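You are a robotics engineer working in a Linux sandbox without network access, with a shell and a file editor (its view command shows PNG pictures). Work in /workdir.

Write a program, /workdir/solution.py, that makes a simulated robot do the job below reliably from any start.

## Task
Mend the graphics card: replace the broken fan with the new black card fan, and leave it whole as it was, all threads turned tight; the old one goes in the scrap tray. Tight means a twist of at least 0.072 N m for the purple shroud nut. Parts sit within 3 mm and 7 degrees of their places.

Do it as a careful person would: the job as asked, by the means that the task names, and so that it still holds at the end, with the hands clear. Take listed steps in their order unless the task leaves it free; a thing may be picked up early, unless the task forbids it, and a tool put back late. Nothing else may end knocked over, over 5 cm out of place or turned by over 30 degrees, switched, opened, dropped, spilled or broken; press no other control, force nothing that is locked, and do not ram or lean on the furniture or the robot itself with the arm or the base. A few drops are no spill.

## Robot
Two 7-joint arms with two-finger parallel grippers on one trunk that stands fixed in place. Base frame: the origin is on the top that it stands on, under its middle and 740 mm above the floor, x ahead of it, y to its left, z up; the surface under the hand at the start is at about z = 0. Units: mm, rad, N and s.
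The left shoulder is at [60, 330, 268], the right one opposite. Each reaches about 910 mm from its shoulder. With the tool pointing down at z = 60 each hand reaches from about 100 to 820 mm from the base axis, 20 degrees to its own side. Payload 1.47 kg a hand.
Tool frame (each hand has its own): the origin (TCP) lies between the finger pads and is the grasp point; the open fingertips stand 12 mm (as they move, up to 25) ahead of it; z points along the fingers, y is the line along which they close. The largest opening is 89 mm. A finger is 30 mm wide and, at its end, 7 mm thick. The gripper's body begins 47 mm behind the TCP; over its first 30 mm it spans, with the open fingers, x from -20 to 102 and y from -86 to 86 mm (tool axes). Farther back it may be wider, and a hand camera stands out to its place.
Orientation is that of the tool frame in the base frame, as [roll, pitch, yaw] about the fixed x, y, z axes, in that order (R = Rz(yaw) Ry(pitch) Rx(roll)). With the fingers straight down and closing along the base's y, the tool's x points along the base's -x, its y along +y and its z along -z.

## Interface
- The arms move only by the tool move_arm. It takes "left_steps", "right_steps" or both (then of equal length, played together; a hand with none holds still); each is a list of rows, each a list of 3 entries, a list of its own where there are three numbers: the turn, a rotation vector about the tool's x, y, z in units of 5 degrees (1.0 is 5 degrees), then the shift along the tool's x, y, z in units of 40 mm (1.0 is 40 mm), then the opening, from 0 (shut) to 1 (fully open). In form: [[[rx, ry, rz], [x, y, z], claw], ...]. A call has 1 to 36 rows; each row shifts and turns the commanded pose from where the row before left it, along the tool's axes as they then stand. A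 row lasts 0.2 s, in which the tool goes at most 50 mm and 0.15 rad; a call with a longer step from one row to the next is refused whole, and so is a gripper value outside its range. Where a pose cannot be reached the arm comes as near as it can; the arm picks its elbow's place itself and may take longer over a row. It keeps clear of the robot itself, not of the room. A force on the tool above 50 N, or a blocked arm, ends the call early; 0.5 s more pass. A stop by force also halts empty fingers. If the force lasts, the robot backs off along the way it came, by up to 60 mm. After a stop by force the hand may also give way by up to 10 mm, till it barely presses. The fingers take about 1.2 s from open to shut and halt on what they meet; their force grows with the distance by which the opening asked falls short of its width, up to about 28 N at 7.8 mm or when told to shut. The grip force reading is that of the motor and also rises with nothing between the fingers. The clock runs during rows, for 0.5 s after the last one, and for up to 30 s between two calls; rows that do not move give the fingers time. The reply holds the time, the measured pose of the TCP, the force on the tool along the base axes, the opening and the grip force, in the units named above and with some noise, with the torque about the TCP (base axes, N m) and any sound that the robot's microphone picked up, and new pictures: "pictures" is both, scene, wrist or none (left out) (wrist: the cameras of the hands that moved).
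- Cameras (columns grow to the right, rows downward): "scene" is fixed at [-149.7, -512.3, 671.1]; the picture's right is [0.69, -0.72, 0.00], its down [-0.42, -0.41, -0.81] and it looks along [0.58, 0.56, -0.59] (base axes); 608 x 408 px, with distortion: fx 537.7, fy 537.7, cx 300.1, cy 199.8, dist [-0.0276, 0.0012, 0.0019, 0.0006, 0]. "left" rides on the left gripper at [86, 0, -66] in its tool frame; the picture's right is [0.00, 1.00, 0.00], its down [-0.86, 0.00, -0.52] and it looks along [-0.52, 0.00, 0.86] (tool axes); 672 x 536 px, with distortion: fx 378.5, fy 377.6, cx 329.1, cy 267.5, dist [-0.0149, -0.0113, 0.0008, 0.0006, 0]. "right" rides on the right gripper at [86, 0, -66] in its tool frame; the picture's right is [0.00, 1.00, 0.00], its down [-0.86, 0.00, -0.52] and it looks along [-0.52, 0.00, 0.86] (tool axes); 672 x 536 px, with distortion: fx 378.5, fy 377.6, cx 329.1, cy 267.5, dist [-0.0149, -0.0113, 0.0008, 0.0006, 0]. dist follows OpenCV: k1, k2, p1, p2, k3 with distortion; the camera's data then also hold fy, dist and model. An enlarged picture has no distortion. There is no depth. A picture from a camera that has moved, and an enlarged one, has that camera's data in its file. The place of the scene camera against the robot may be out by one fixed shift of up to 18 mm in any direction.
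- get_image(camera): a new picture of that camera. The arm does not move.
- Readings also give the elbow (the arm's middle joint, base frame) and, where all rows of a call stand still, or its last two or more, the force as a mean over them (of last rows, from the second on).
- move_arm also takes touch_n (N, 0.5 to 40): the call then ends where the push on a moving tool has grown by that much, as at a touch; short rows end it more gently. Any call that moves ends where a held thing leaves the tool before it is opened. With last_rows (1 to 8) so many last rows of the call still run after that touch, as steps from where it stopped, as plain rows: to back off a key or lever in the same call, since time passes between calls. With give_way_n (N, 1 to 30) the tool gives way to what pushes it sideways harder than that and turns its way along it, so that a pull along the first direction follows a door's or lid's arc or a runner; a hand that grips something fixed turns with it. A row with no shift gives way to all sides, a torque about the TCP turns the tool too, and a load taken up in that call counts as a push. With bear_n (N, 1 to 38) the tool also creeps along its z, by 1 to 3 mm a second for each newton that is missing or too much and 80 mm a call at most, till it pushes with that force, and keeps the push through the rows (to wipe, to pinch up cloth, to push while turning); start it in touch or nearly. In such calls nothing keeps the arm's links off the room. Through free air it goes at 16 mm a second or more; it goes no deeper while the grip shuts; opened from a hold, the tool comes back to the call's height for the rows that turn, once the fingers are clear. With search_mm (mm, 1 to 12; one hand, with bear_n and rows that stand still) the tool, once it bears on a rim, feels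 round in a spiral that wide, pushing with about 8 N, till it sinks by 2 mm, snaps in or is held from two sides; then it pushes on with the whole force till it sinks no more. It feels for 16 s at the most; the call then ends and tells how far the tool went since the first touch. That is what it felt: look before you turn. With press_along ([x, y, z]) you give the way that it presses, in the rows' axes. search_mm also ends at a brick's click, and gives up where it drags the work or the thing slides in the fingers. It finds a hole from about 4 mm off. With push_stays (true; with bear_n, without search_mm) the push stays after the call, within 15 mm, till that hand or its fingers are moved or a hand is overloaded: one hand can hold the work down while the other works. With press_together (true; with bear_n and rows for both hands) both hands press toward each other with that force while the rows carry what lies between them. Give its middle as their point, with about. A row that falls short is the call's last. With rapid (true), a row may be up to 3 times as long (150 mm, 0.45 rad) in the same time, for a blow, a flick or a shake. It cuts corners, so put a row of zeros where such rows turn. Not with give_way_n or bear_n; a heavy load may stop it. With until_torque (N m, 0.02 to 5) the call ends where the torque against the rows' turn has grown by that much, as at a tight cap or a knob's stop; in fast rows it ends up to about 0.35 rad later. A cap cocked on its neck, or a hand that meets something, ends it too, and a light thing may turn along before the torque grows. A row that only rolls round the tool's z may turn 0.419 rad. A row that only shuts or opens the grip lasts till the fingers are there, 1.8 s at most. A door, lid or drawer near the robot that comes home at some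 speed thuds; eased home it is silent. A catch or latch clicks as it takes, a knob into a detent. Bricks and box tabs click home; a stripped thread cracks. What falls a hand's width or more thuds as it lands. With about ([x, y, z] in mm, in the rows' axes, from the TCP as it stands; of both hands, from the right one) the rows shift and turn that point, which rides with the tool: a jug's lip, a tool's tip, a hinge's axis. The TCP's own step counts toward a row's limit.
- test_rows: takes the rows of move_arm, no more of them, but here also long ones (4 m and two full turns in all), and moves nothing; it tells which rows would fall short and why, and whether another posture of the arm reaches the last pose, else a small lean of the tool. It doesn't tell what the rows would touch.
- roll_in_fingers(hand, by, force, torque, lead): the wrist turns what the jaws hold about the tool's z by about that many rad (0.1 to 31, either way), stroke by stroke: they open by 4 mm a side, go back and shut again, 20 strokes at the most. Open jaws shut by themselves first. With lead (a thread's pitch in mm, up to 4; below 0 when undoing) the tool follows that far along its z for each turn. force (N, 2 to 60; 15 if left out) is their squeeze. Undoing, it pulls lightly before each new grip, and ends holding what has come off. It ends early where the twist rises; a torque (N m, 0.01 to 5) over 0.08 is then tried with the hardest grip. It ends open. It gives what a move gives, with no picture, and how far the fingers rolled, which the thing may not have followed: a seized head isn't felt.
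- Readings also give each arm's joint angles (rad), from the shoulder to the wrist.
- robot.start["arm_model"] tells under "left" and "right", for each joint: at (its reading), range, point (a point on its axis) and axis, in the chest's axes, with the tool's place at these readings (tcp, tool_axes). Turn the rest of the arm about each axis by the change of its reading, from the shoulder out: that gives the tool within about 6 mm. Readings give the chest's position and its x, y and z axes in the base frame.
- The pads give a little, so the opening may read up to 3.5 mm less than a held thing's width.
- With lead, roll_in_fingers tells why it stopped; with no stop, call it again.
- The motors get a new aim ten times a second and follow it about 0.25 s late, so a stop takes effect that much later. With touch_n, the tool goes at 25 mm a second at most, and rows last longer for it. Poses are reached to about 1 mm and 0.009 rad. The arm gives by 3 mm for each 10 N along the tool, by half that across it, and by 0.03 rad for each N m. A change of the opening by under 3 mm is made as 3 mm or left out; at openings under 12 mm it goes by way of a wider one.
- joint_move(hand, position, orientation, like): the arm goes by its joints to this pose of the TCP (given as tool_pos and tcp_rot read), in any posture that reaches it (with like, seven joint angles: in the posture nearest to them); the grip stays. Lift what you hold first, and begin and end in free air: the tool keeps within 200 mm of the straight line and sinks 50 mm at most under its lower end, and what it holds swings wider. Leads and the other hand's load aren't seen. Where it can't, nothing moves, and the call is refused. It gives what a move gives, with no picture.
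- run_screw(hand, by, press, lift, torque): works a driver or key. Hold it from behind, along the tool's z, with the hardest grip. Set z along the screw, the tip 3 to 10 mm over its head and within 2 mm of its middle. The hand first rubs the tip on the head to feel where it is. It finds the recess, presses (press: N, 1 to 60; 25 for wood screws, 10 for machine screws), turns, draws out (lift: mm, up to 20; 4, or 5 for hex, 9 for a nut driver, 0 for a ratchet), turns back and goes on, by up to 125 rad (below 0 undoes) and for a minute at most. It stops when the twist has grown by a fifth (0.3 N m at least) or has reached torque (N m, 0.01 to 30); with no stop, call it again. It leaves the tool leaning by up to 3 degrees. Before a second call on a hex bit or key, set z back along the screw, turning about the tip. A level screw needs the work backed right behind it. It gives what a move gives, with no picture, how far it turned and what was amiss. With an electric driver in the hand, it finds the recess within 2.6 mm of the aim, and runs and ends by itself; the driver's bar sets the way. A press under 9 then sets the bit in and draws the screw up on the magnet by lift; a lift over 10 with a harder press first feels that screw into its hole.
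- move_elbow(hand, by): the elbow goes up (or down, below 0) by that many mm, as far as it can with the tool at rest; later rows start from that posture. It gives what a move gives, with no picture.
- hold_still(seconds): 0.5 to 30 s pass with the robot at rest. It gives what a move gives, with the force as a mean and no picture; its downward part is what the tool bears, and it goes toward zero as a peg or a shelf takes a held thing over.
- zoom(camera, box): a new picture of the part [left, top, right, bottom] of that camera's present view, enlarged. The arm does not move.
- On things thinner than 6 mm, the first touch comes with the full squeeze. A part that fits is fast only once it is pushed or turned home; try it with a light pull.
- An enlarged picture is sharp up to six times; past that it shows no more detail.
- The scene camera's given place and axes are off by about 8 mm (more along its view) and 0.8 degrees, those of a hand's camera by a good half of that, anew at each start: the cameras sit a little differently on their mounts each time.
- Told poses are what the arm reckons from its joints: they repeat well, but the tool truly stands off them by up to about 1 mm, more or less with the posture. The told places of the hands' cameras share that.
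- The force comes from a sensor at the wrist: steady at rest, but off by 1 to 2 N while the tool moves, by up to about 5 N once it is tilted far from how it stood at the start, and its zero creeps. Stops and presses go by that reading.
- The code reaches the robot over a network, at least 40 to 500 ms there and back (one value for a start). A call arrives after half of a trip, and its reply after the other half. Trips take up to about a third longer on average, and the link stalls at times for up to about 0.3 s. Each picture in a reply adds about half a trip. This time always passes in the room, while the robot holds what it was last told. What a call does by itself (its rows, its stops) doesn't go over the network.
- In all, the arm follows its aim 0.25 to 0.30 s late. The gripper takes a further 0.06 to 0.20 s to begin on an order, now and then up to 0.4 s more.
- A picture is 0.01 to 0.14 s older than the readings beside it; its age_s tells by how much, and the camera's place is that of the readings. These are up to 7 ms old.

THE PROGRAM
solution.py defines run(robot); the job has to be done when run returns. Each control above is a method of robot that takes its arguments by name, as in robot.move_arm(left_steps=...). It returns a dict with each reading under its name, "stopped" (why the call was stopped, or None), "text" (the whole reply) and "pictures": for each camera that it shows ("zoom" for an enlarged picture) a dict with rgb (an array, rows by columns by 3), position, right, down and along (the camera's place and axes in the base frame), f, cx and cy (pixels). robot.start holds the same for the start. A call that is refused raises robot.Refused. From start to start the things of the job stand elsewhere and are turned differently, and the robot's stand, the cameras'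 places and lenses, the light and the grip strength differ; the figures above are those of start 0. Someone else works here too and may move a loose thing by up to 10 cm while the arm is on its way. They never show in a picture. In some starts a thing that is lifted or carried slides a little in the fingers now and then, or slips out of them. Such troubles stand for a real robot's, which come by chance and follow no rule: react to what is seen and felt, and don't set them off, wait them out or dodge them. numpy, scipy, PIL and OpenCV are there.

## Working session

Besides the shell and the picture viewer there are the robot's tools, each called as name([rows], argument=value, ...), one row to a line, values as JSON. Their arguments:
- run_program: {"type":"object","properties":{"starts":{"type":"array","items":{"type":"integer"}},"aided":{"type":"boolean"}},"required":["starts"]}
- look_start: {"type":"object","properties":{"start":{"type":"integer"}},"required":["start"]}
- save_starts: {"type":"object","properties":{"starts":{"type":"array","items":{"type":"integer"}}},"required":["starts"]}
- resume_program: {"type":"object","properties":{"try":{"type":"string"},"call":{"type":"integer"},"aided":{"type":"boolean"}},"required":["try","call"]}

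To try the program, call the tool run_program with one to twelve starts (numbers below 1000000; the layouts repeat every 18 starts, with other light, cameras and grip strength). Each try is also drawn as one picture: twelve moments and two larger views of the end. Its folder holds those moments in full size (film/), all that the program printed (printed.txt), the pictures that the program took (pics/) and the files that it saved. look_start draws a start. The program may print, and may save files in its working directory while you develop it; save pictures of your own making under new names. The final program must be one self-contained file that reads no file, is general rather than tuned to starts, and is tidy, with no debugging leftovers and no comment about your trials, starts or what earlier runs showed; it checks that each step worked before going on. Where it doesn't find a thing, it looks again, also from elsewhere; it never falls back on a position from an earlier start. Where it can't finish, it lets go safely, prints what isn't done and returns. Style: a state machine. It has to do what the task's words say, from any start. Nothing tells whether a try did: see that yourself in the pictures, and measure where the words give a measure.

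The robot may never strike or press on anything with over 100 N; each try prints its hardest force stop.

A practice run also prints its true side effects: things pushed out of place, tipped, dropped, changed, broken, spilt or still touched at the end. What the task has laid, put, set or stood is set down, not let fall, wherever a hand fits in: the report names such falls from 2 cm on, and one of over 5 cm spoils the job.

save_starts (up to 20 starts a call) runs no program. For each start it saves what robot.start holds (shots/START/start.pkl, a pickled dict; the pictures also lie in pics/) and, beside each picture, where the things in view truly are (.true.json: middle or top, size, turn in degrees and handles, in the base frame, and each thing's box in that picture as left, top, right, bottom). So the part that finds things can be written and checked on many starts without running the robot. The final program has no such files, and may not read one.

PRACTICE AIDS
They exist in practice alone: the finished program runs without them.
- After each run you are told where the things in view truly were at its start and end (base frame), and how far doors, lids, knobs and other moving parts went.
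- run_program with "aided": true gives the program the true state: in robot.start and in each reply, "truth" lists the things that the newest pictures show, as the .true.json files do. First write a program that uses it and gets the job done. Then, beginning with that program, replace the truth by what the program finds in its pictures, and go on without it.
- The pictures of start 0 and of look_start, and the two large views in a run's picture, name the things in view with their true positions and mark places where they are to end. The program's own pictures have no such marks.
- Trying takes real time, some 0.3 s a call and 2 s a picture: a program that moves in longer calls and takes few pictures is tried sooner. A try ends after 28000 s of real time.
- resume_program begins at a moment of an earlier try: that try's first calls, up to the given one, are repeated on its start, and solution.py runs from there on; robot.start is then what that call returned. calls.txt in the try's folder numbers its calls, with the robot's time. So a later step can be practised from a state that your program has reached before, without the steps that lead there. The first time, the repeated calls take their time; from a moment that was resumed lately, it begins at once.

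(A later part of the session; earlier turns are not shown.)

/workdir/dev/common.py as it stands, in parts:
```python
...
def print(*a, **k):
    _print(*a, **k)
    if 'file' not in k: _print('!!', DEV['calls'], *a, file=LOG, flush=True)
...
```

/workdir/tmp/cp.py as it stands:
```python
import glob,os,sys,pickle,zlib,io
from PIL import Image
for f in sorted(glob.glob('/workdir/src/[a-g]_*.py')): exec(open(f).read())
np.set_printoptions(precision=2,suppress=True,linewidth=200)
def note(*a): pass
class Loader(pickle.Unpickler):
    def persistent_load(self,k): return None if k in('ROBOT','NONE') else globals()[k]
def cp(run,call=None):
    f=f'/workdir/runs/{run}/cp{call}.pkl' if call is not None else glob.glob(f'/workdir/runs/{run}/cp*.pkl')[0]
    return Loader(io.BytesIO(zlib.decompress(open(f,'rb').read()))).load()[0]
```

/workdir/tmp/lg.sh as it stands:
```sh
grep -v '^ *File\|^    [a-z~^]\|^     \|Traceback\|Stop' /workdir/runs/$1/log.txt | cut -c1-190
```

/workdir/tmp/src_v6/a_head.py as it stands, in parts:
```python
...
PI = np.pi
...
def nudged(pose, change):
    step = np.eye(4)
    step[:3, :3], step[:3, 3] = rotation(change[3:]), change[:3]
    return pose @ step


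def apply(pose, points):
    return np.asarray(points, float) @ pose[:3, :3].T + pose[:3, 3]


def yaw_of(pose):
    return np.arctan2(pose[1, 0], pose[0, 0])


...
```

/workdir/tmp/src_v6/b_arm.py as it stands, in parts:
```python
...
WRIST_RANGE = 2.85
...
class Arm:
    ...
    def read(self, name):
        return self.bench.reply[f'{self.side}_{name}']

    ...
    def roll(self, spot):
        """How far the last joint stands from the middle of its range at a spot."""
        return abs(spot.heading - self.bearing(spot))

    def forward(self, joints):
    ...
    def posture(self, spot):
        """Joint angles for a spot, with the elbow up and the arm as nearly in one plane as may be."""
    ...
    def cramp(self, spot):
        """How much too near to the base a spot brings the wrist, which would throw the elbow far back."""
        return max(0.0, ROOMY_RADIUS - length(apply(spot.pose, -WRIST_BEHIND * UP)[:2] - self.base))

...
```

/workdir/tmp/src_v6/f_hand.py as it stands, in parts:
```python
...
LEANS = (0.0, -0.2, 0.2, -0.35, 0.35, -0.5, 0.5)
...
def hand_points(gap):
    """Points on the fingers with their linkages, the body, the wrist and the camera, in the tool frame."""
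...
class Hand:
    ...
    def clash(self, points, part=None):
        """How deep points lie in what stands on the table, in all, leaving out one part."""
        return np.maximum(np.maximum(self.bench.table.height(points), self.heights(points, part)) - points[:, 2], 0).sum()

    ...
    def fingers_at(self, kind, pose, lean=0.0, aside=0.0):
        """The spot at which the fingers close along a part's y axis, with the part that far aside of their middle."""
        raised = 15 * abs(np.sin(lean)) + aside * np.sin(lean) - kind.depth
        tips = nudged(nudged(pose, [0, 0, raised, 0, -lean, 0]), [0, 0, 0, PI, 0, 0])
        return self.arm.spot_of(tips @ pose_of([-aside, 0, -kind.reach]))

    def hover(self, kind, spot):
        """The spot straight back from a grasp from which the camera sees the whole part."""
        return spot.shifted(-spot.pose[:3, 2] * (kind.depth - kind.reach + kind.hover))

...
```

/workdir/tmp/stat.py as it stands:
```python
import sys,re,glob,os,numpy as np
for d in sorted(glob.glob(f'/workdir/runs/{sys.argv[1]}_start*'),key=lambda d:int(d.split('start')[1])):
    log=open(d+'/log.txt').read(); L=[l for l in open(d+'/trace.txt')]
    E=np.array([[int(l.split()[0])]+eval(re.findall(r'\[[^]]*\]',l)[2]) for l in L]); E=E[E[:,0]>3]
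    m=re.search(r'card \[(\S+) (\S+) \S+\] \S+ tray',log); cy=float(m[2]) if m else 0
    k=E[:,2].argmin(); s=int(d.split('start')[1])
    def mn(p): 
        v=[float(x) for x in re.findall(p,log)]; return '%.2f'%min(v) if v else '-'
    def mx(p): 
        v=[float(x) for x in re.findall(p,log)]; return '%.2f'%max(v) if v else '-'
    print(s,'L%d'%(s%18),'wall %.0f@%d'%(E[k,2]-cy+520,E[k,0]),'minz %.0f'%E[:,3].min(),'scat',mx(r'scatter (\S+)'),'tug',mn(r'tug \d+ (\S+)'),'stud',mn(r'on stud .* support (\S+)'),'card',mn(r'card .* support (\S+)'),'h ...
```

run_program(starts=[220,221,222,225,218,223,226,228,229,231,232,217])

```text
start 220: the program ran to its end; ended at 1768 s after 722 calls; force stops 0; side effects: none; picture: runs/044_start220/film.png
truly, at the start (base frame, mm): black card fan middle [280.0, -64.0, 36.0], turned -90.0 degrees; black card fan middle [347.0, -311.0, 6.0], turned 37.0 degrees; white fan shroud middle [280.0, -100.0, 45.0], turned -90.0 degrees; purple shroud nut middle [259.0, -24.0, 52.0], turned -90.0 degrees; purple shroud nut middle [301.0, -24.0, 52.0], turned -90.0 degrees; purple shroud nut middle [259.0, -176.0, 52.0], turned -90.0 degrees; purple shroud nut middle [301.0, -176.0, 52.0], turned -90.0 degrees; broken fan middle [280.0, -136.0, 36.0], turned -90.0 degrees; scrap tray top [265.0, 130.0, 4.0], turned -90.0 degrees; graphics card leaflet middle [563.0, -144.0, 133.0], turned -85.0 degrees; scrap tray middle [265.0, 130.0, 12.0], turned -90.0 degrees; twin fan card middle [280.0, -100.0, 34.0], turned -90.0 degrees; blue controller card middle [340.0, 363.0, 36.0], turned -90.0 degrees
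truly, at the end (base frame, mm): black card fan middle [280.0, -64.0, 36.0], turned -90.0 degrees; black card fan middle [280.0, -136.0, 36.0], turned 90.0 degrees; white fan shroud middle [280.0, -101.0, 45.0], turned -90.0 degrees; purple shroud nut middle [259.0, -24.0, 52.0], turned -38.0 degrees; purple shroud nut middle [301.0, -24.0, 52.0], turned -30.0 degrees; purple shroud nut middle [259.0, -176.0, 52.0], turned -48.0 degrees; purple shroud nut middle [301.0, -176.0, 52.0], turned -24.0 degrees; broken fan middle [264.0, 130.0, 10.0], turned -90.0 degrees; scrap tray top [265.0, 130.0, 4.0], turned -90.0 degrees; twin fan card middle [280.0, -100.0, 34.0], turned -90.0 degrees; scrap tray middle [265.0, 130.0, 12.0], turned -90.0 degrees; graphics card leaflet middle [563.0, -144.0, 133.0], turned -85.0 degrees; blue controller card middle [340.0, 363.0, 36.0], turned -90.0 degrees
The card is mended.

start 221: the program ran to its end; ended at 2009 s after 906 calls; force stops 0; side effects: none; picture: runs/044_start221/film.png
truly, at the start (base frame, mm): black card fan middle [230.0, -64.0, 36.0], turned -90.0 degrees; black card fan middle [178.0, -392.0, 6.0], turned -167.0 degrees; white fan shroud middle [230.0, -100.0, 45.0], turned -90.0 degrees; purple shroud nut middle [209.0, -24.0, 52.0], turned -90.0 degrees; purple shroud nut middle [251.0, -24.0, 52.0], turned -90.0 degrees; purple shroud nut middle [209.0, -176.0, 52.0], turned -90.0 degrees; purple shroud nut middle [251.0, -176.0, 52.0], turned -90.0 degrees; broken fan middle [230.0, -136.0, 36.0], turned -90.0 degrees; scrap tray top [215.0, 130.0, 4.0], turned -90.0 degrees; graphics card leaflet middle [493.0, -184.0, 133.0], turned -91.0 degrees; scrap tray middle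 [215.0, 130.0, 12.0], turned -90.0 degrees; twin fan card middle [230.0, -100.0, 34.0], turned -90.0 degrees
truly, at the end (base frame, mm): black card fan middle [230.0, -64.0, 36.0], turned -90.0 degrees; black card fan middle [230.0, -136.0, 36.0], turned 0.0 degrees; white fan shroud middle [229.0, -100.0, 45.0], turned -90.0 degrees; purple shroud nut middle [209.0, -24.0, 52.0], turned -27.0 degrees; purple shroud nut middle [251.0, -24.0, 52.0], turned -30.0 degrees; purple shroud nut middle [209.0, -176.0, 52.0], turned -38.0 degrees; purple shroud nut middle [251.0, -176.0, 52.0], turned -35.0 degrees; broken fan middle [215.0, 131.0, 10.0], turned -90.0 degrees; scrap tray top [215.0, 130.0, 4.0], turned -90.0 degrees; twin fan card middle [230.0, -100.0, 34.0], turned -90.0 degrees; scrap tray middle [215.0, 130.0, 12.0], turned -90.0 degrees; graphics card leaflet middle [493.0, -184.0, 133.0], turned -91.0 degrees; blue controller card middle [290.0, 363.0, 36.0], turned -90.0 degrees
seat_fan: the fingers missed the new fan
fit_shroud: the shroud slipped out of the fingers
The card is mended.

start 222: the program ran to its end; ended at 1860 s after 770 calls; force stops 0; side effects: none; picture: runs/044_start222/film.png
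truly, at the start (base frame, mm): black card fan middle [180.0, -14.0, 36.0], turned -90.0 degrees; black card fan middle [162.0, -242.0, 6.0], turned 41.0 degrees; white fan shroud middle [180.0, -50.0, 45.0], turned -90.0 degrees; purple shroud nut middle [159.0, 26.0, 52.0], turned -90.0 degrees; purple shroud nut middle [201.0, 26.0, 52.0], turned -90.0 degrees; purple shroud nut middle [159.0, -126.0, 52.0], turned -90.0 degrees; purple shroud nut middle [201.0, -126.0, 52.0], turned -90.0 degrees; broken fan middle [180.0, -86.0, 36.0], turned -90.0 degrees; graphics card leaflet middle [402.0, -166.0, 133.0], turned -102.0 degrees; scrap tray middle [165.0, 180.0, 12.0], turned -90.0 degrees; twin fan card middle [180.0, -50.0, 34.0], turned -90.0 degrees; blue controller card middle [240.0, 413.0, 36.0], turned -90.0 degrees
truly, at the end (base frame, mm): black card fan middle [180.0, -14.0, 36.0], turned -90.0 degrees; black card fan middle [180.0, -85.0, 36.0], turned 90.0 degrees; white fan shroud middle [179.0, -49.0, 45.0], turned -90.0 degrees; purple shroud nut middle [159.0, 26.0, 52.0], turned -32.0 degrees; purple shroud nut middle [201.0, 26.0, 52.0], turned -27.0 degrees; purple shroud nut middle [159.0, -126.0, 52.0], turned -23.0 degrees; purple shroud nut middle [201.0, -126.0, 52.0], turned -34.0 degrees; broken fan middle [165.0, 180.0, 10.0], turned -90.0 degrees; scrap tray top [165.0, 180.0, 4.0], turned -90.0 degrees; twin fan card middle [180.0, -50.0, 34.0], turned -90.0 degrees; scrap tray middle [165.0, 180.0, 12.0], turned -90.0 degrees; graphics card leaflet middle [402.0, -166.0, 133.0], turned -102.0 degrees; yellow backup module middle [130.0, 395.0, 20.0], turned -90.0 degrees; blue controller card middle [240.0, 413.0, 36.0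], turned -90.0 degrees
The card is mended.

start 225: the program ran to its end; ended at 2229 s after 858 calls; force stops 0; side effects: none; picture: runs/044_start225/film.png
truly, at the start (base frame, mm): black card fan middle [280.0, -114.0, 36.0], turned -90.0 degrees; black card fan middle [273.0, -372.0, 6.0], turned 116.0 degrees; white fan shroud middle [280.0, -150.0, 45.0], turned -90.0 degrees; purple shroud nut middle [259.0, -74.0, 52.0], turned -90.0 degrees; purple shroud nut middle [301.0, -74.0, 52.0], turned -90.0 degrees; purple shroud nut middle [259.0, -226.0, 52.0], turned -90.0 degrees; purple shroud nut middle [301.0, -226.0, 52.0], turned -90.0 degrees; broken fan middle [280.0, -186.0, 36.0], turned -90.0 degrees; scrap tray top [265.0, 80.0, 4.0], turned -90.0 degrees; graphics card leaflet middle [507.0, -213.0, 133.0], turned -87.0 degrees; twin fan card middle [280.0, -150.0, 34.0], turned -90.0 degrees; scrap tray middle [265.0, 80.0, 12.0], turned -90.0 degrees; blue controller card middle [340.0, 313.0, 36.0], turned -90.0 degrees
truly, at the end (base frame, mm): black card fan middle [281.0, -114.0, 36.0], turned -90.0 degrees; black card fan middle [280.0, -186.0, 36.0], turned 180.0 degrees; white fan shroud middle [279.0, -149.0, 45.0], turned -90.0 degrees; purple shroud nut middle [259.0, -73.0, 52.0], turned -33.0 degrees; purple shroud nut middle [301.0, -74.0, 52.0], turned -54.0 degrees; purple shroud nut middle [259.0, -225.0, 52.0], turned -14.0 degrees; purple shroud nut middle [301.0, -226.0, 52.0], turned -18.0 degrees; broken fan middle [265.0, 80.0, 10.0], turned -90.0 degrees; scrap tray top [265.0, 80.0, 4.0], turned -90.0 degrees; twin fan card middle [280.0, -150.0, 34.0], turned -90.0 degrees; scrap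 tray middle [265.0, 80.0, 12.0], turned -90.0 degrees; graphics card leaflet middle [507.0, -213.0, 133.0], turned -87.0 degrees; blue controller card middle [340.0, 313.0, 36.0], turned -90.0 degrees
fit_shroud: the fingers missed the shroud
The card is mended.

start 218: the program ran to its end; ended at 1746 s after 725 calls; force stops 0; side effects: none; picture: runs/044_start218/film.png
truly, at the start (base frame, mm): black card fan middle [230.0, 36.0, 36.0], turned -90.0 degrees; black card fan middle [367.0, -24.0, 6.0], turned 139.0 degrees; white fan shroud middle [230.0, 0.0, 45.0], turned -90.0 degrees; purple shroud nut middle [209.0, 76.0, 52.0], turned -90.0 degrees; purple shroud nut middle [251.0, 76.0, 52.0], turned -90.0 degrees; purple shroud nut middle [209.0, -76.0, 52.0], turned -90.0 degrees; purple shroud nut middle [251.0, -76.0, 52.0], turned -90.0 degrees; broken fan middle [230.0, -36.0, 36.0], turned -90.0 degrees; scrap tray top [215.0, 230.0, 4.0], turned -90.0 degrees; graphics card leaflet middle [517.0, -47.0, 133.0], turned -90.0 degrees; scrap tray middle [215.0, 230.0, 12.0], turned -90.0 degrees; blue controller card middle [290.0, 463.0, 36.0], turned -90.0 degrees; twin fan card middle [230.0, 0.0, 34.0], turned -90.0 degrees; yellow backup module middle [180.0, 445.0, 20.0], turned -90.0 degrees; white air filter middle [315.0, 560.0, 35.0], turned -90.0 degrees; white air filter middle [265.0, 560.0, 35.0], turned -90.0 degrees
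truly, at the end (base frame, mm): black card fan middle [230.0, 36.0, 36.0], turned -90.0 degrees; black card fan middle [230.0, -36.0, 36.0], turned 90.0 degrees; white fan shroud middle [230.0, 0.0, 45.0], turned -91.0 degrees; purple shroud nut middle [209.0, 76.0, 52.0], turned -36.0 degrees; purple shroud nut middle [251.0, 76.0, 52.0], turned -24.0 degrees; purple shroud nut middle [209.0, -76.0, 52.0], turned -28.0 degrees; purple shroud nut middle [251.0, -76.0, 52.0], turned -35.0 degrees; broken fan middle [215.0, 231.0, 10.0], turned -90.0 degrees; scrap tray top [215.0, 230.0, 4.0], turned -90.0 degrees; twin fan card middle [230.0, 0.0, 34.0], turned -90.0 degrees; scrap tray middle [215.0, 230.0, 12.0], turned -90.0 degrees; graphics card leaflet middle [517.0, -47.0, 133.0], turned -90.0 degrees; yellow backup module middle [180.0, 445.0, 20.0], turned -90.0 degrees; blue controller card middle [290.0, 463.0, 36.0], turned -90.0 degrees
The card is mended.

start 223: the program ran to its end; ended at 1802 s after 766 calls; force stops 0; side effects: none; picture: runs/044_start223/film.png
truly, at the start (base frame, mm): black card fan middle [280.0, -14.0, 36.0], turned -90.0 degrees; black card fan middle [139.0, -147.0, 6.0], turned 42.0 degrees; white fan shroud middle [280.0, -50.0, 45.0], turned -90.0 degrees; purple shroud nut middle [259.0, 26.0, 52.0], turned -90.0 degrees; purple shroud nut middle [301.0, 26.0, 52.0], turned -90.0 degrees; purple shroud nut middle [259.0, -126.0, 52.0], turned -90.0 degrees; purple shroud nut middle [301.0, -126.0, 52.0], turned -90.0 degrees; broken fan middle [280.0, -86.0, 36.0], turned -90.0 degrees; scrap tray top [265.0, 180.0, 4.0], turned -90.0 degrees; graphics card leaflet middle [505.0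, -20.0, 133.0], turned -89.0 degrees; twin fan card middle [280.0, -50.0, 34.0], turned -90.0 degrees; scrap tray middle [265.0, 180.0, 12.0], turned -90.0 degrees; blue controller card middle [340.0, 413.0, 36.0], turned -90.0 degrees; yellow backup module middle [230.0, 395.0, 20.0], turned -90.0 degrees
truly, at the end (base frame, mm): black card fan middle [281.0, -14.0, 36.0], turned -90.0 degrees; black card fan middle [280.0, -86.0, 36.0], turned 90.0 degrees; white fan shroud middle [281.0, -50.0, 45.0], turned -90.0 degrees; purple shroud nut middle [259.0, 26.0, 52.0], turned -28.0 degrees; purple shroud nut middle [301.0, 26.0, 52.0], turned -30.0 degrees; purple shroud nut middle [259.0, -126.0, 52.0], turned -37.0 degrees; purple shroud nut middle [301.0, -126.0, 52.0], turned -49.0 degrees; broken fan middle [266.0, 180.0, 10.0], turned -90.0 degrees; scrap tray top [265.0, 180.0, 4.0], turned -90.0 degrees; twin fan card middle [280.0, -50.0, 34.0], turned -90.0 degrees; scrap tray middle [265.0, 180.0, 12.0], turned -90.0 degrees; graphics card leaflet middle [505.0, -20.0, 133.0], turned -89.0 degrees; yellow backup module middle [230.0, 395.0, 20.0], turned -90.0 degrees; blue controller card middle [340.0, 413.0, 36.0], turned -90.0 degrees
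The card is mended.

start 226: the program ran to its end; ended at 1899 s after 764 calls; force stops 0; side effects: none; picture: runs/044_start226/film.png
truly, at the start (base frame, mm): black card fan middle [330.0, 36.0, 36.0], turned -90.0 degrees; black card fan middle [430.0, 67.0, 6.0], turned 147.0 degrees; white fan shroud middle [330.0, 0.0, 45.0], turned -90.0 degrees; purple shroud nut middle [309.0, 76.0, 52.0], turned -90.0 degrees; purple shroud nut middle [351.0, 76.0, 52.0], turned -90.0 degrees; purple shroud nut middle [309.0, -76.0, 52.0], turned -90.0 degrees; purple shroud nut middle [351.0, -76.0, 52.0], turned -90.0 degrees; broken fan middle [330.0, -36.0, 36.0], turned -90.0 degrees; scrap tray top [315.0, 230.0, 4.0], turned -90.0 degrees; twin fan card middle [330.0, 0.0, 34.0], turned -90.0 degrees; graphics card leaflet middle [579.0, 28.0, 133.0], turned -91.0 degrees; scrap tray middle [315.0, 230.0, 12.0], turned -90.0 degrees; blue controller card middle [390.0, 463.0, 36.0], turned -90.0 degrees; yellow backup module middle [280.0, 445.0, 20.0], turned -90.0 degrees
truly, at the end (base frame, mm): black card fan middle [330.0, 36.0, 36.0], turned -91.0 degrees; black card fan middle [330.0, -36.0, 36.0], turned 90.0 degrees; white fan shroud middle [330.0, 0.0, 45.0], turned -90.0 degrees; purple shroud nut middle [309.0, 76.0, 52.0], turned -31.0 degrees; purple shroud nut middle [351.0, 76.0, 52.0], turned -35.0 degrees; purple shroud nut middle [309.0, -76.0, 52.0], turned -28.0 degrees; purple shroud nut middle [351.0, -76.0, 52.0], turned -33.0 degrees; broken fan middle [314.0, 231.0, 10.0], turned -90.0 degrees; scrap tray top [315.0, 230.0, 4.0], turned -90.0 degrees; twin fan card middle [330.0, 0.0, 34.0], turned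 -90.0 degrees; scrap tray middle [315.0, 230.0, 12.0], turned -90.0 degrees; graphics card leaflet middle [579.0, 28.0, 133.0], turned -91.0 degrees; yellow backup module middle [280.0, 445.0, 20.0], turned -90.0 degrees; blue controller card middle [390.0, 463.0, 36.0], turned -90.0 degrees
lift_shroud: the shroud slipped out of the fingers
The card is mended.

start 228: the program ran to its end; ended at 1784 s after 764 calls; force stops 0; side effects: none; picture: runs/044_start228/film.png
truly, at the start (base frame, mm): black card fan middle [280.0, -64.0, 36.0], turned -90.0 degrees; black card fan middle [102.0, -165.0, 6.0], turned -58.0 degrees; white fan shroud middle [280.0, -100.0, 45.0], turned -90.0 degrees; purple shroud nut middle [259.0, -24.0, 52.0], turned -90.0 degrees; purple shroud nut middle [301.0, -24.0, 52.0], turned -90.0 degrees; purple shroud nut middle [259.0, -176.0, 52.0], turned -90.0 degrees; purple shroud nut middle [301.0, -176.0, 52.0], turned -90.0 degrees; broken fan middle [280.0, -136.0, 36.0], turned -90.0 degrees; scrap tray top [265.0, 130.0, 4.0], turned -90.0 degrees; graphics card leaflet middle [510.0, -64.0, 133.0], turned -79.0 degrees; twin fan card middle [280.0, -100.0, 34.0], turned -90.0 degrees; scrap tray middle [265.0, 130.0, 12.0], turned -90.0 degrees; blue controller card middle [340.0, 363.0, 36.0], turned -90.0 degrees
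truly, at the end (base frame, mm): black card fan middle [280.0, -64.0, 36.0], turned -91.0 degrees; black card fan middle [280.0, -136.0, 36.0], turned 0.0 degrees; white fan shroud middle [280.0, -101.0, 45.0], turned -90.0 degrees; purple shroud nut middle [259.0, -24.0, 52.0], turned -45.0 degrees; purple shroud nut middle [301.0, -24.0, 52.0], turned -35.0 degrees; purple shroud nut middle [259.0, -176.0, 52.0], turned -31.0 degrees; purple shroud nut middle [301.0, -176.0, 52.0], turned -30.0 degrees; broken fan middle [265.0, 130.0, 10.0], turned -90.0 degrees; scrap tray top [265.0, 130.0, 4.0], turned -90.0 degrees; twin fan card middle [280.0, -100.0, 34.0], turned -90.0 degrees; scrap tray middle [265.0, 130.0, 12.0], turned -90.0 degrees; graphics card leaflet middle [510.0, -64.0, 133.0], turned -79.0 degrees; blue controller card middle [340.0, 363.0, 36.0], turned -90.0 degrees
The card is mended.

start 229: the program ran to its end; ended at 1808 s after 749 calls; force stops 0; side effects: none; picture: runs/044_start229/film.png
truly, at the start (base frame, mm): black card fan middle [330.0, -114.0, 36.0], turned -90.0 degrees; black card fan middle [350.0, -333.0, 6.0], turned 87.0 degrees; white fan shroud middle [330.0, -150.0, 45.0], turned -90.0 degrees; purple shroud nut middle [309.0, -74.0, 52.0], turned -90.0 degrees; purple shroud nut middle [351.0, -74.0, 52.0], turned -90.0 degrees; purple shroud nut middle [309.0, -226.0, 52.0], turned -90.0 degrees; purple shroud nut middle [351.0, -226.0, 52.0], turned -90.0 degrees; broken fan middle [330.0, -186.0, 36.0], turned -90.0 degrees; scrap tray top [315.0, 80.0, 4.0], turned -90.0 degrees; graphics card leaflet middle [591.0, -29.0, 133.0], turned -81.0 degrees; scrap tray middle [315.0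, 80.0, 12.0], turned -90.0 degrees; twin fan card middle [330.0, -150.0, 34.0], turned -90.0 degrees; blue controller card middle [390.0, 313.0, 36.0], turned -90.0 degrees; yellow backup module middle [280.0, 295.0, 20.0], turned -90.0 degrees
truly, at the end (base frame, mm): black card fan middle [330.0, -114.0, 36.0], turned -91.0 degrees; black card fan middle [330.0, -186.0, 36.0], turned 180.0 degrees; white fan shroud middle [330.0, -149.0, 45.0], turned -91.0 degrees; purple shroud nut middle [309.0, -73.0, 52.0], turned -48.0 degrees; purple shroud nut middle [351.0, -74.0, 52.0], turned 49.0 degrees; purple shroud nut middle [309.0, -225.0, 52.0], turned -44.0 degrees; purple shroud nut middle [351.0, -226.0, 52.0], turned -32.0 degrees; broken fan middle [314.0, 80.0, 10.0], turned -90.0 degrees; scrap tray top [315.0, 80.0, 4.0], turned -90.0 degrees; twin fan card middle [330.0, -150.0, 34.0], turned -90.0 degrees; scrap tray middle [315.0, 80.0, 12.0], turned -90.0 degrees; graphics card leaflet middle [591.0, -29.0, 133.0], turned -81.0 degrees; yellow backup module middle [280.0, 295.0, 20.0], turned -90.0 degrees; blue controller card middle [390.0, 313.0, 36.0], turned -90.0 degrees
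start_nut: the fingers missed the nut
The card is mended.

start 231: the program ran to its end; ended at 157 s after 98 calls; force stops 0; side effects: none; picture: runs/044_start231/film.png
truly, at the start (base frame, mm): black card fan middle [230.0, -14.0, 36.0], turned -90.0 degrees; black card fan middle [30.0, -158.0, 6.0], turned -29.0 degrees; white fan shroud middle [230.0, -50.0, 45.0], turned -90.0 degrees; purple shroud nut middle [209.0, 26.0, 52.0], turned -90.0 degrees; purple shroud nut middle [251.0, 26.0, 52.0], turned -90.0 degrees; purple shroud nut middle [209.0, -126.0, 52.0], turned -90.0 degrees; purple shroud nut middle [251.0, -126.0, 52.0], turned -90.0 degrees; broken fan middle [230.0, -86.0, 36.0], turned -90.0 degrees; graphics card leaflet middle [444.0, -185.0, 133.0], turned -82.0 degrees; scrap tray middle [215.0, 180.0, 12.0], turned -90.0 degrees; twin fan card middle [230.0, -50.0, 34.0], turned -90.0 degrees; blue controller card middle [290.0, 413.0, 36.0], turned -90.0 degrees
truly, at the end (base frame, mm): black card fan middle [230.0, -14.0, 36.0], turned -90.0 degrees; black card fan middle [30.0, -158.0, 6.0], turned -29.0 degrees; white fan shroud middle [230.0, -50.0, 45.0], turned -90.0 degrees; purple shroud nut middle [209.0, 26.0, 52.0], turned -90.0 degrees; purple shroud nut middle [251.0, 26.0, 52.0], turned -90.0 degrees; purple shroud nut middle [209.0, -126.0, 52.0], turned -90.0 degrees; purple shroud nut middle [251.0, -126.0, 52.0], turned -90.0 degrees; broken fan middle [230.0, -86.0, 36.0], turned -90.0 degrees; twin fan card middle [230.0, -50.0, 34.0], turned -90.0 degrees; scrap tray middle [215.0, 180.0, 12.0], turned -90.0 degrees; graphics card leaflet middle [444.0, -185.0, 133.0],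 turned -82.0 degrees
find_parts: the arm fell short
find_parts: the arm fell short
find_parts: the arm fell short
find_parts: the arm fell short
find_parts: the arm fell short
find_parts: the arm fell short
find_parts: the arm fell short
find_parts: the arm fell short
find_parts: the arm fell short
find_parts: the arm fell short
find_parts: the arm fell short
find_parts: the arm fell short
Not done: take the nuts off, take the shroud off, put the broken fan in the scrap tray, seat the new fan, put the shroud back, turn the nuts tight

start 232: the program ran to its end; ended at 1797 s after 786 calls; force stops 0; side effects: none; picture: runs/044_start232/film.png
truly, at the start (base frame, mm): black card fan middle [280.0, -64.0, 36.0], turned -90.0 degrees; black card fan middle [118.0, -153.0, 6.0], turned 72.0 degrees; white fan shroud middle [280.0, -100.0, 45.0], turned -90.0 degrees; purple shroud nut middle [259.0, -24.0, 52.0], turned -90.0 degrees; purple shroud nut middle [301.0, -24.0, 52.0], turned -90.0 degrees; purple shroud nut middle [259.0, -176.0, 52.0], turned -90.0 degrees; purple shroud nut middle [301.0, -176.0, 52.0], turned -90.0 degrees; broken fan middle [280.0, -136.0, 36.0], turned -90.0 degrees; scrap tray top [265.0, 130.0, 4.0], turned -90.0 degrees; graphics card leaflet middle [490.0, 16.0, 133.0], turned -93.0 degrees; scrap tray middle [265.0, 130.0, 12.0], turned -90.0 degrees; twin fan card middle [280.0, -100.0, 34.0], turned -90.0 degrees; blue controller card middle [340.0, 363.0, 36.0], turned -90.0 degrees; yellow backup module middle [230.0, 345.0, 20.0], turned -90.0 degrees
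truly, at the end (base frame, mm): black card fan middle [280.0, -64.0, 36.0], turned -90.0 degrees; black card fan middle [280.0, -136.0, 36.0], turned 90.0 degrees; white fan shroud middle [280.0, -99.0, 45.0], turned -90.0 degrees; purple shroud nut middle [259.0, -24.0, 52.0], turned -33.0 degrees; purple shroud nut middle [301.0, -24.0, 52.0], turned -46.0 degrees; purple shroud nut middle [259.0, -176.0, 52.0], turned -33.0 degrees; purple shroud nut middle [301.0, -176.0, 52.0], turned -19.0 degrees; broken fan middle [266.0, 131.0, 10.0], turned -90.0 degrees; scrap tray top [265.0, 130.0, 4.0], turned -90.0 degrees; twin fan card middle [280.0, -100.0, 34.0], turned -90.0 degrees; graphics card leaflet middle [490.0, 16.0, 133.0], turned -93.0 degrees; scrap tray middle [265.0, 130.0, 12.0], turned -90.0 degrees; yellow backup module middle [230.0, 345.0, 20.0], turned -90.0 degrees; blue controller card middle [340.0, 363.0, 36.0], turned -90.0 degrees
seat_fan: the new fan slipped out of the fingers
The card is mended.

start 217: the program ran to its end; ended at 2184 s after 936 calls; force stops 0; side effects: none; picture: runs/044_start217/film.png
truly, at the start (base frame, mm): black card fan middle [230.0, -14.0, 36.0], turned -90.0 degrees; black card fan middle [178.0, -225.0, 6.0], turned 173.0 degrees; white fan shroud middle [230.0, -50.0, 45.0], turned -90.0 degrees; purple shroud nut middle [209.0, 26.0, 52.0], turned -90.0 degrees; purple shroud nut middle [251.0, 26.0, 52.0], turned -90.0 degrees; purple shroud nut middle [209.0, -126.0, 52.0], turned -90.0 degrees; purple shroud nut middle [251.0, -126.0, 52.0], turned -90.0 degrees; broken fan middle [230.0, -86.0, 36.0], turned -90.0 degrees; scrap tray top [215.0, 180.0, 4.0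], turned -90.0 degrees; graphics card leaflet middle [482.0, 67.0, 133.0], turned -86.0 degrees; scrap tray middle [215.0, 180.0, 12.0], turned -90.0 degrees; twin fan card middle [230.0, -50.0, 34.0], turned -90.0 degrees; blue controller card middle [290.0, 413.0, 36.0], turned -90.0 degrees
truly, at the end (base frame, mm): black card fan middle [230.0, -14.0, 36.0], turned -90.0 degrees; black card fan middle [230.0, -86.0, 36.0], turned -90.0 degrees; white fan shroud middle [230.0, -50.0, 45.0], turned -90.0 degrees; purple shroud nut middle [209.0, 26.0, 52.0], turned -37.0 degrees; purple shroud nut middle [251.0, 26.0, 52.0], turned -27.0 degrees; purple shroud nut middle [209.0, -126.0, 52.0], turned -38.0 degrees; purple shroud nut middle [251.0, -126.0, 52.0], turned -41.0 degrees; broken fan middle [215.0, 181.0, 10.0], turned -90.0 degrees; scrap tray top [215.0, 180.0, 4.0], turned -90.0 degrees; twin fan card middle [230.0, -50.0, 34.0], turned -90.0 degrees; scrap tray middle [215.0, 180.0, 12.0], turned -90.0 degrees; graphics card leaflet middle [482.0, 67.0, 133.0], turned -86.0 degrees; yellow backup module middle [180.0, 395.0, 20.0], turned -90.0 degrees; blue controller card middle [290.0, 413.0, 36.0], turned -90.0 degrees
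seat_fan: the new fan slipped out of the fingers
seat_fan: the new fan has shifted in the fingers
The card is mended.
```

```bash
cd /workdir && python tmp/stat.py 044; grep -h "twist\|stroke" runs/044_start229/log.txt | cut -c1-200; grep "^==" runs/044_start229/log.txt | sed -n '4p;$p'; sh tmp/lg.sh 044_start231 | head -12; awk '$1>=38 && $1<=46' runs/044_start231/trace.txt | cut -c1-150
```

```text
217 L1 wall 86@660 minz 500 scat 0.12 tug -0.16 stud 0.82 card 0.74 hand 0.54 felt 2 miss 4.4 0.4 1.9 !! 2
218 L2 wall 90@378 minz 474 scat 0.07 tug -0.04 stud 0.97 card 0.78 hand 0.86 felt 4 miss 0.5 1.7 !! 0
220 L4 wall 116@465 minz 506 scat 0.07 tug -0.33 stud 0.94 card 0.83 hand 0.86 felt 0 miss 0.4 1.2 !! 0
221 L5 wall 98@650 minz 477 scat 0.12 tug -0.23 stud 0.96 card 0.67 hand 0.80 felt 1 miss 0.8 1.2 !! 2
222 L6 wall 47@512 minz 472 scat 0.06 tug -0.22 stud 0.93 card 0.77 hand 0.74 felt 3 miss 0.4 1.5 !! 0
223 L7 wall 122@37 minz 491 scat 0.11 tug -0.22 stud 0.86 card 0.76 hand 0.86 felt 1 miss 0.6 1.1 !! 0
225 L9 wall 139@586 minz 475 scat 0.09 tug -0.18 stud 0.92 card 0.71 hand 0.75 felt 2 miss 0.4 0.7 !! 1
226 L10 wall 116@10 minz 451 scat 0.10 tug -0.20 stud 0.95 card 0.68 hand 0.82 felt 2 miss 0.5 1.5 !! 1
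228 L12 wall 117@503 minz 509 scat 0.13 tug -0.41 stud 0.91 card 0.74 hand 0.78 felt 0 miss 0.4 1.6 !! 0
229 L13 wall 244@459 minz 521 scat 0.09 tug -0.41 stud 0.91 card 0.73 hand 0.81 felt 0 miss 0.4 1.1 !! 1
231 L15 wall 24@98 minz 515 scat 0.09 tug - stud - card - hand - felt 0 miss !! 12
232 L16 wall 128@531 minz 514 scat 0.12 tug -0.24 stud 0.92 card 0.53 hand 0.80 felt 1 miss 0.5 1.9 !! 1
   440 stroke 8 -0.858 [-0.01, 0.24, -0.05] [1.80 -0.40 -0.70] 15.600
   454 twist -0.011 [0.03 0.01 0.02 0.03 0.04 0.08 0.05 0.07 0.09 0.12 0.12 0.10 0.15 0.16] 15.200
   529 stroke 8 -0.987 [0.02, 0.2, -0.09] [1.20 0.40 -0.50] 14.800
   535 twist -0.012 [0.01 0.05 0.05 0.17 0.20 0.15] 14.800
   647 stroke 8 -0.904 [0.0, 0.24, -0.04] [1.30 -0.10 -0.40] 16.000
   657 twist -0.010 [0.03 0.01 0.03 0.07 0.15 0.06 0.14 0.14 0.13 0.13] 16.000
   734 stroke 8 -0.952 [0.09, 0.29, -0.07] [1.40 -0.30 -0.60] 14.800
   740 twist -0.001 [0.08 0.07 0.10 0.16 0.15 0.13] 15.200
== undo_nut turn 0 call 41 t 68.0
== check_nut_home turn 3 call 742 t 1797.2
== clear_view turn 0 call 0 t 0.0
== find_card turn 0 call 2 t 5.9
   33 mount [-3.75 -3.35 -1.96] scatter 0.086 9
== find_parts turn 0 call 33 t 66.0
   37 elbow 0.271 [39.0, -428.0, 547.8] [0.11 -0.13 -0.10]
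!! 40 find_parts: the arm fell short
== find_parts turn 0 call 42 t 82.4
!! 45 find_parts: the arm fell short
== find_parts turn 0 call 47 t 88.9
!! 50 find_parts: the arm fell short
== find_parts turn 0 call 52 t 95.4
!! 55 find_parts: the arm fell short
38 move_arm 74.8 [116.2, -33.2, 162.3] [1.401, -0.522, 0.086, 2.731, -0.155, 0.92, 2.129] [39.0, -428.0, 547.8] 64.0 [0.03, 0.42, -0.14] [-0.06, 0.0, 
39 move_arm 77.5 [30.2, -86.4, 134.0] [1.693, -0.616, 0.267, 2.868, -0.197, 0.988, 1.902] [62.2, -459.0, 535.9] 64.0 [0.1, 0.4, -0.1] [-0.05, 0.02, -0
40 move_arm 79.0 [29.5, -88.0, 133.0] [1.698, -0.616, 0.265, 2.871, -0.197, 0.99, 1.885] [63.1, -459.0, 536.2] 64.0 [-0.1, 0.3, -0.2] [-0.04, -0.02, -
41 move_arm 80.6 [29.4, -88.1, 133.0] [1.698, -0.616, 0.265, 2.871, -0.197, 0.99, 1.885] [63.1, -459.0, 536.2] 72.0 [0.06, 0.46, -0.13] [-0.06, 0.0, -
42 move_arm 82.4 [29.4, -88.1, 133.0] [1.698, -0.616, 0.265, 2.871, -0.197, 0.99, 1.885] [63.1, -459.0, 536.2] 72.0 [0.07, 0.44, -0.12] [-0.03, 0.01, 
45 move_arm 85.7 [29.3, -87.9, 133.1] [1.696, -0.607, 0.271, 2.864, -0.199, 0.997, 1.888] [62.0, -456.1, 537.8] 64.0 [0.1, 0.4, 0.0] [-0.05, 0.01, -0.
46 move_arm 87.1 [29.2, -88.2, 132.9] [1.696, -0.607, 0.271, 2.864, -0.197, 0.997, 1.888] [62.2, -456.9, 536.9] 72.0 [-0.02, 0.47, -0.07] [-0.06, -0.0
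```

```bash
cd /workdir && cat > tmp/w6.py <<'E'
exec(open('/workdir/tmp/cp.py').read())
r=cp('044_start231',42); h=r.hand; arm=r.arm; fan=r.new_fan
print(fan.place,yaw_of(fan.pose),r.bench.table.side)
opts=[]
for turn,lean in product(np.arange(0,6.2,PI/2),LEANS):
    s=h.fingers_at(fan.kind,nudged(fan.pose,[0,0,0,0,0,turn]),lean); o=h.hover(fan.kind,s)
    if arm.roll(s)<WRIST_RANGE: opts.append((round(3*h.clash(apply(s.pose,hand_points(64)),fan)+arm.cramp(s)+100*abs(lean)+arm.roll(s),1),lean,np.array(o),arm.forward(arm.posture(o))[1][3]))
for o in sorted(opts,key=lambda o:o[0])[:8]: print(*o)
E
python tmp/w6.py; sed -n 33,46p runs/044_start231/calls.txt; ls runs | grep -E "start(15|33|51|69|87|105|123|141)$"
```

```text
[  31.61 -157.93   12.  ] 0.0 -640.0
71.9 -0.5 [ -18.01 -157.93  101.52    3.14    0.     -0.5 ] [ 114.43 -412.3   548.8 ]
72.3 0.5 [ -18.01 -157.93  101.52    0.     -0.     -0.5 ] [ 114.43 -412.34  548.79]
80.5 -0.35 [  -3.88 -157.93  105.87    3.14    0.     -0.35] [ 134.62 -470.11  519.76]
80.9 0.35 [  -3.88 -157.93  105.87    0.     -0.     -0.35] [ 134.59 -470.14  519.75]
82.1 0.0 [  31.61 -157.93  107.      3.14    0.     -0.  ] [  99.7  -568.24  441.87]
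82.4 0.0 [  31.61 -157.93  107.      0.     -0.     -0.  ] [  99.64 -568.21  441.92]
85.6 -0.2 [  11.04 -157.93  107.92    3.14    0.     -0.2 ] [ 136.46 -521.8   482.35]
85.9 0.2 [  11.04 -157.93  107.92    0.     -0.     -0.2 ] [ 136.4  -521.82  482.35]
33 66.5 s zoom
34 67.7 s test_rows
35 68.2 s test_rows
36 71.7 s move_arm
37 73.2 s joint_move
38 74.8 s move_arm
39 77.5 s move_arm
40 79.0 s move_arm
41 80.6 s move_arm
42 82.4 s move_arm
43 83.1 s test_rows
44 83.7 s test_rows
45 85.7 s move_arm
46 87.1 s move_arm
012_start15
013_start15
026_start87
027_start123
```

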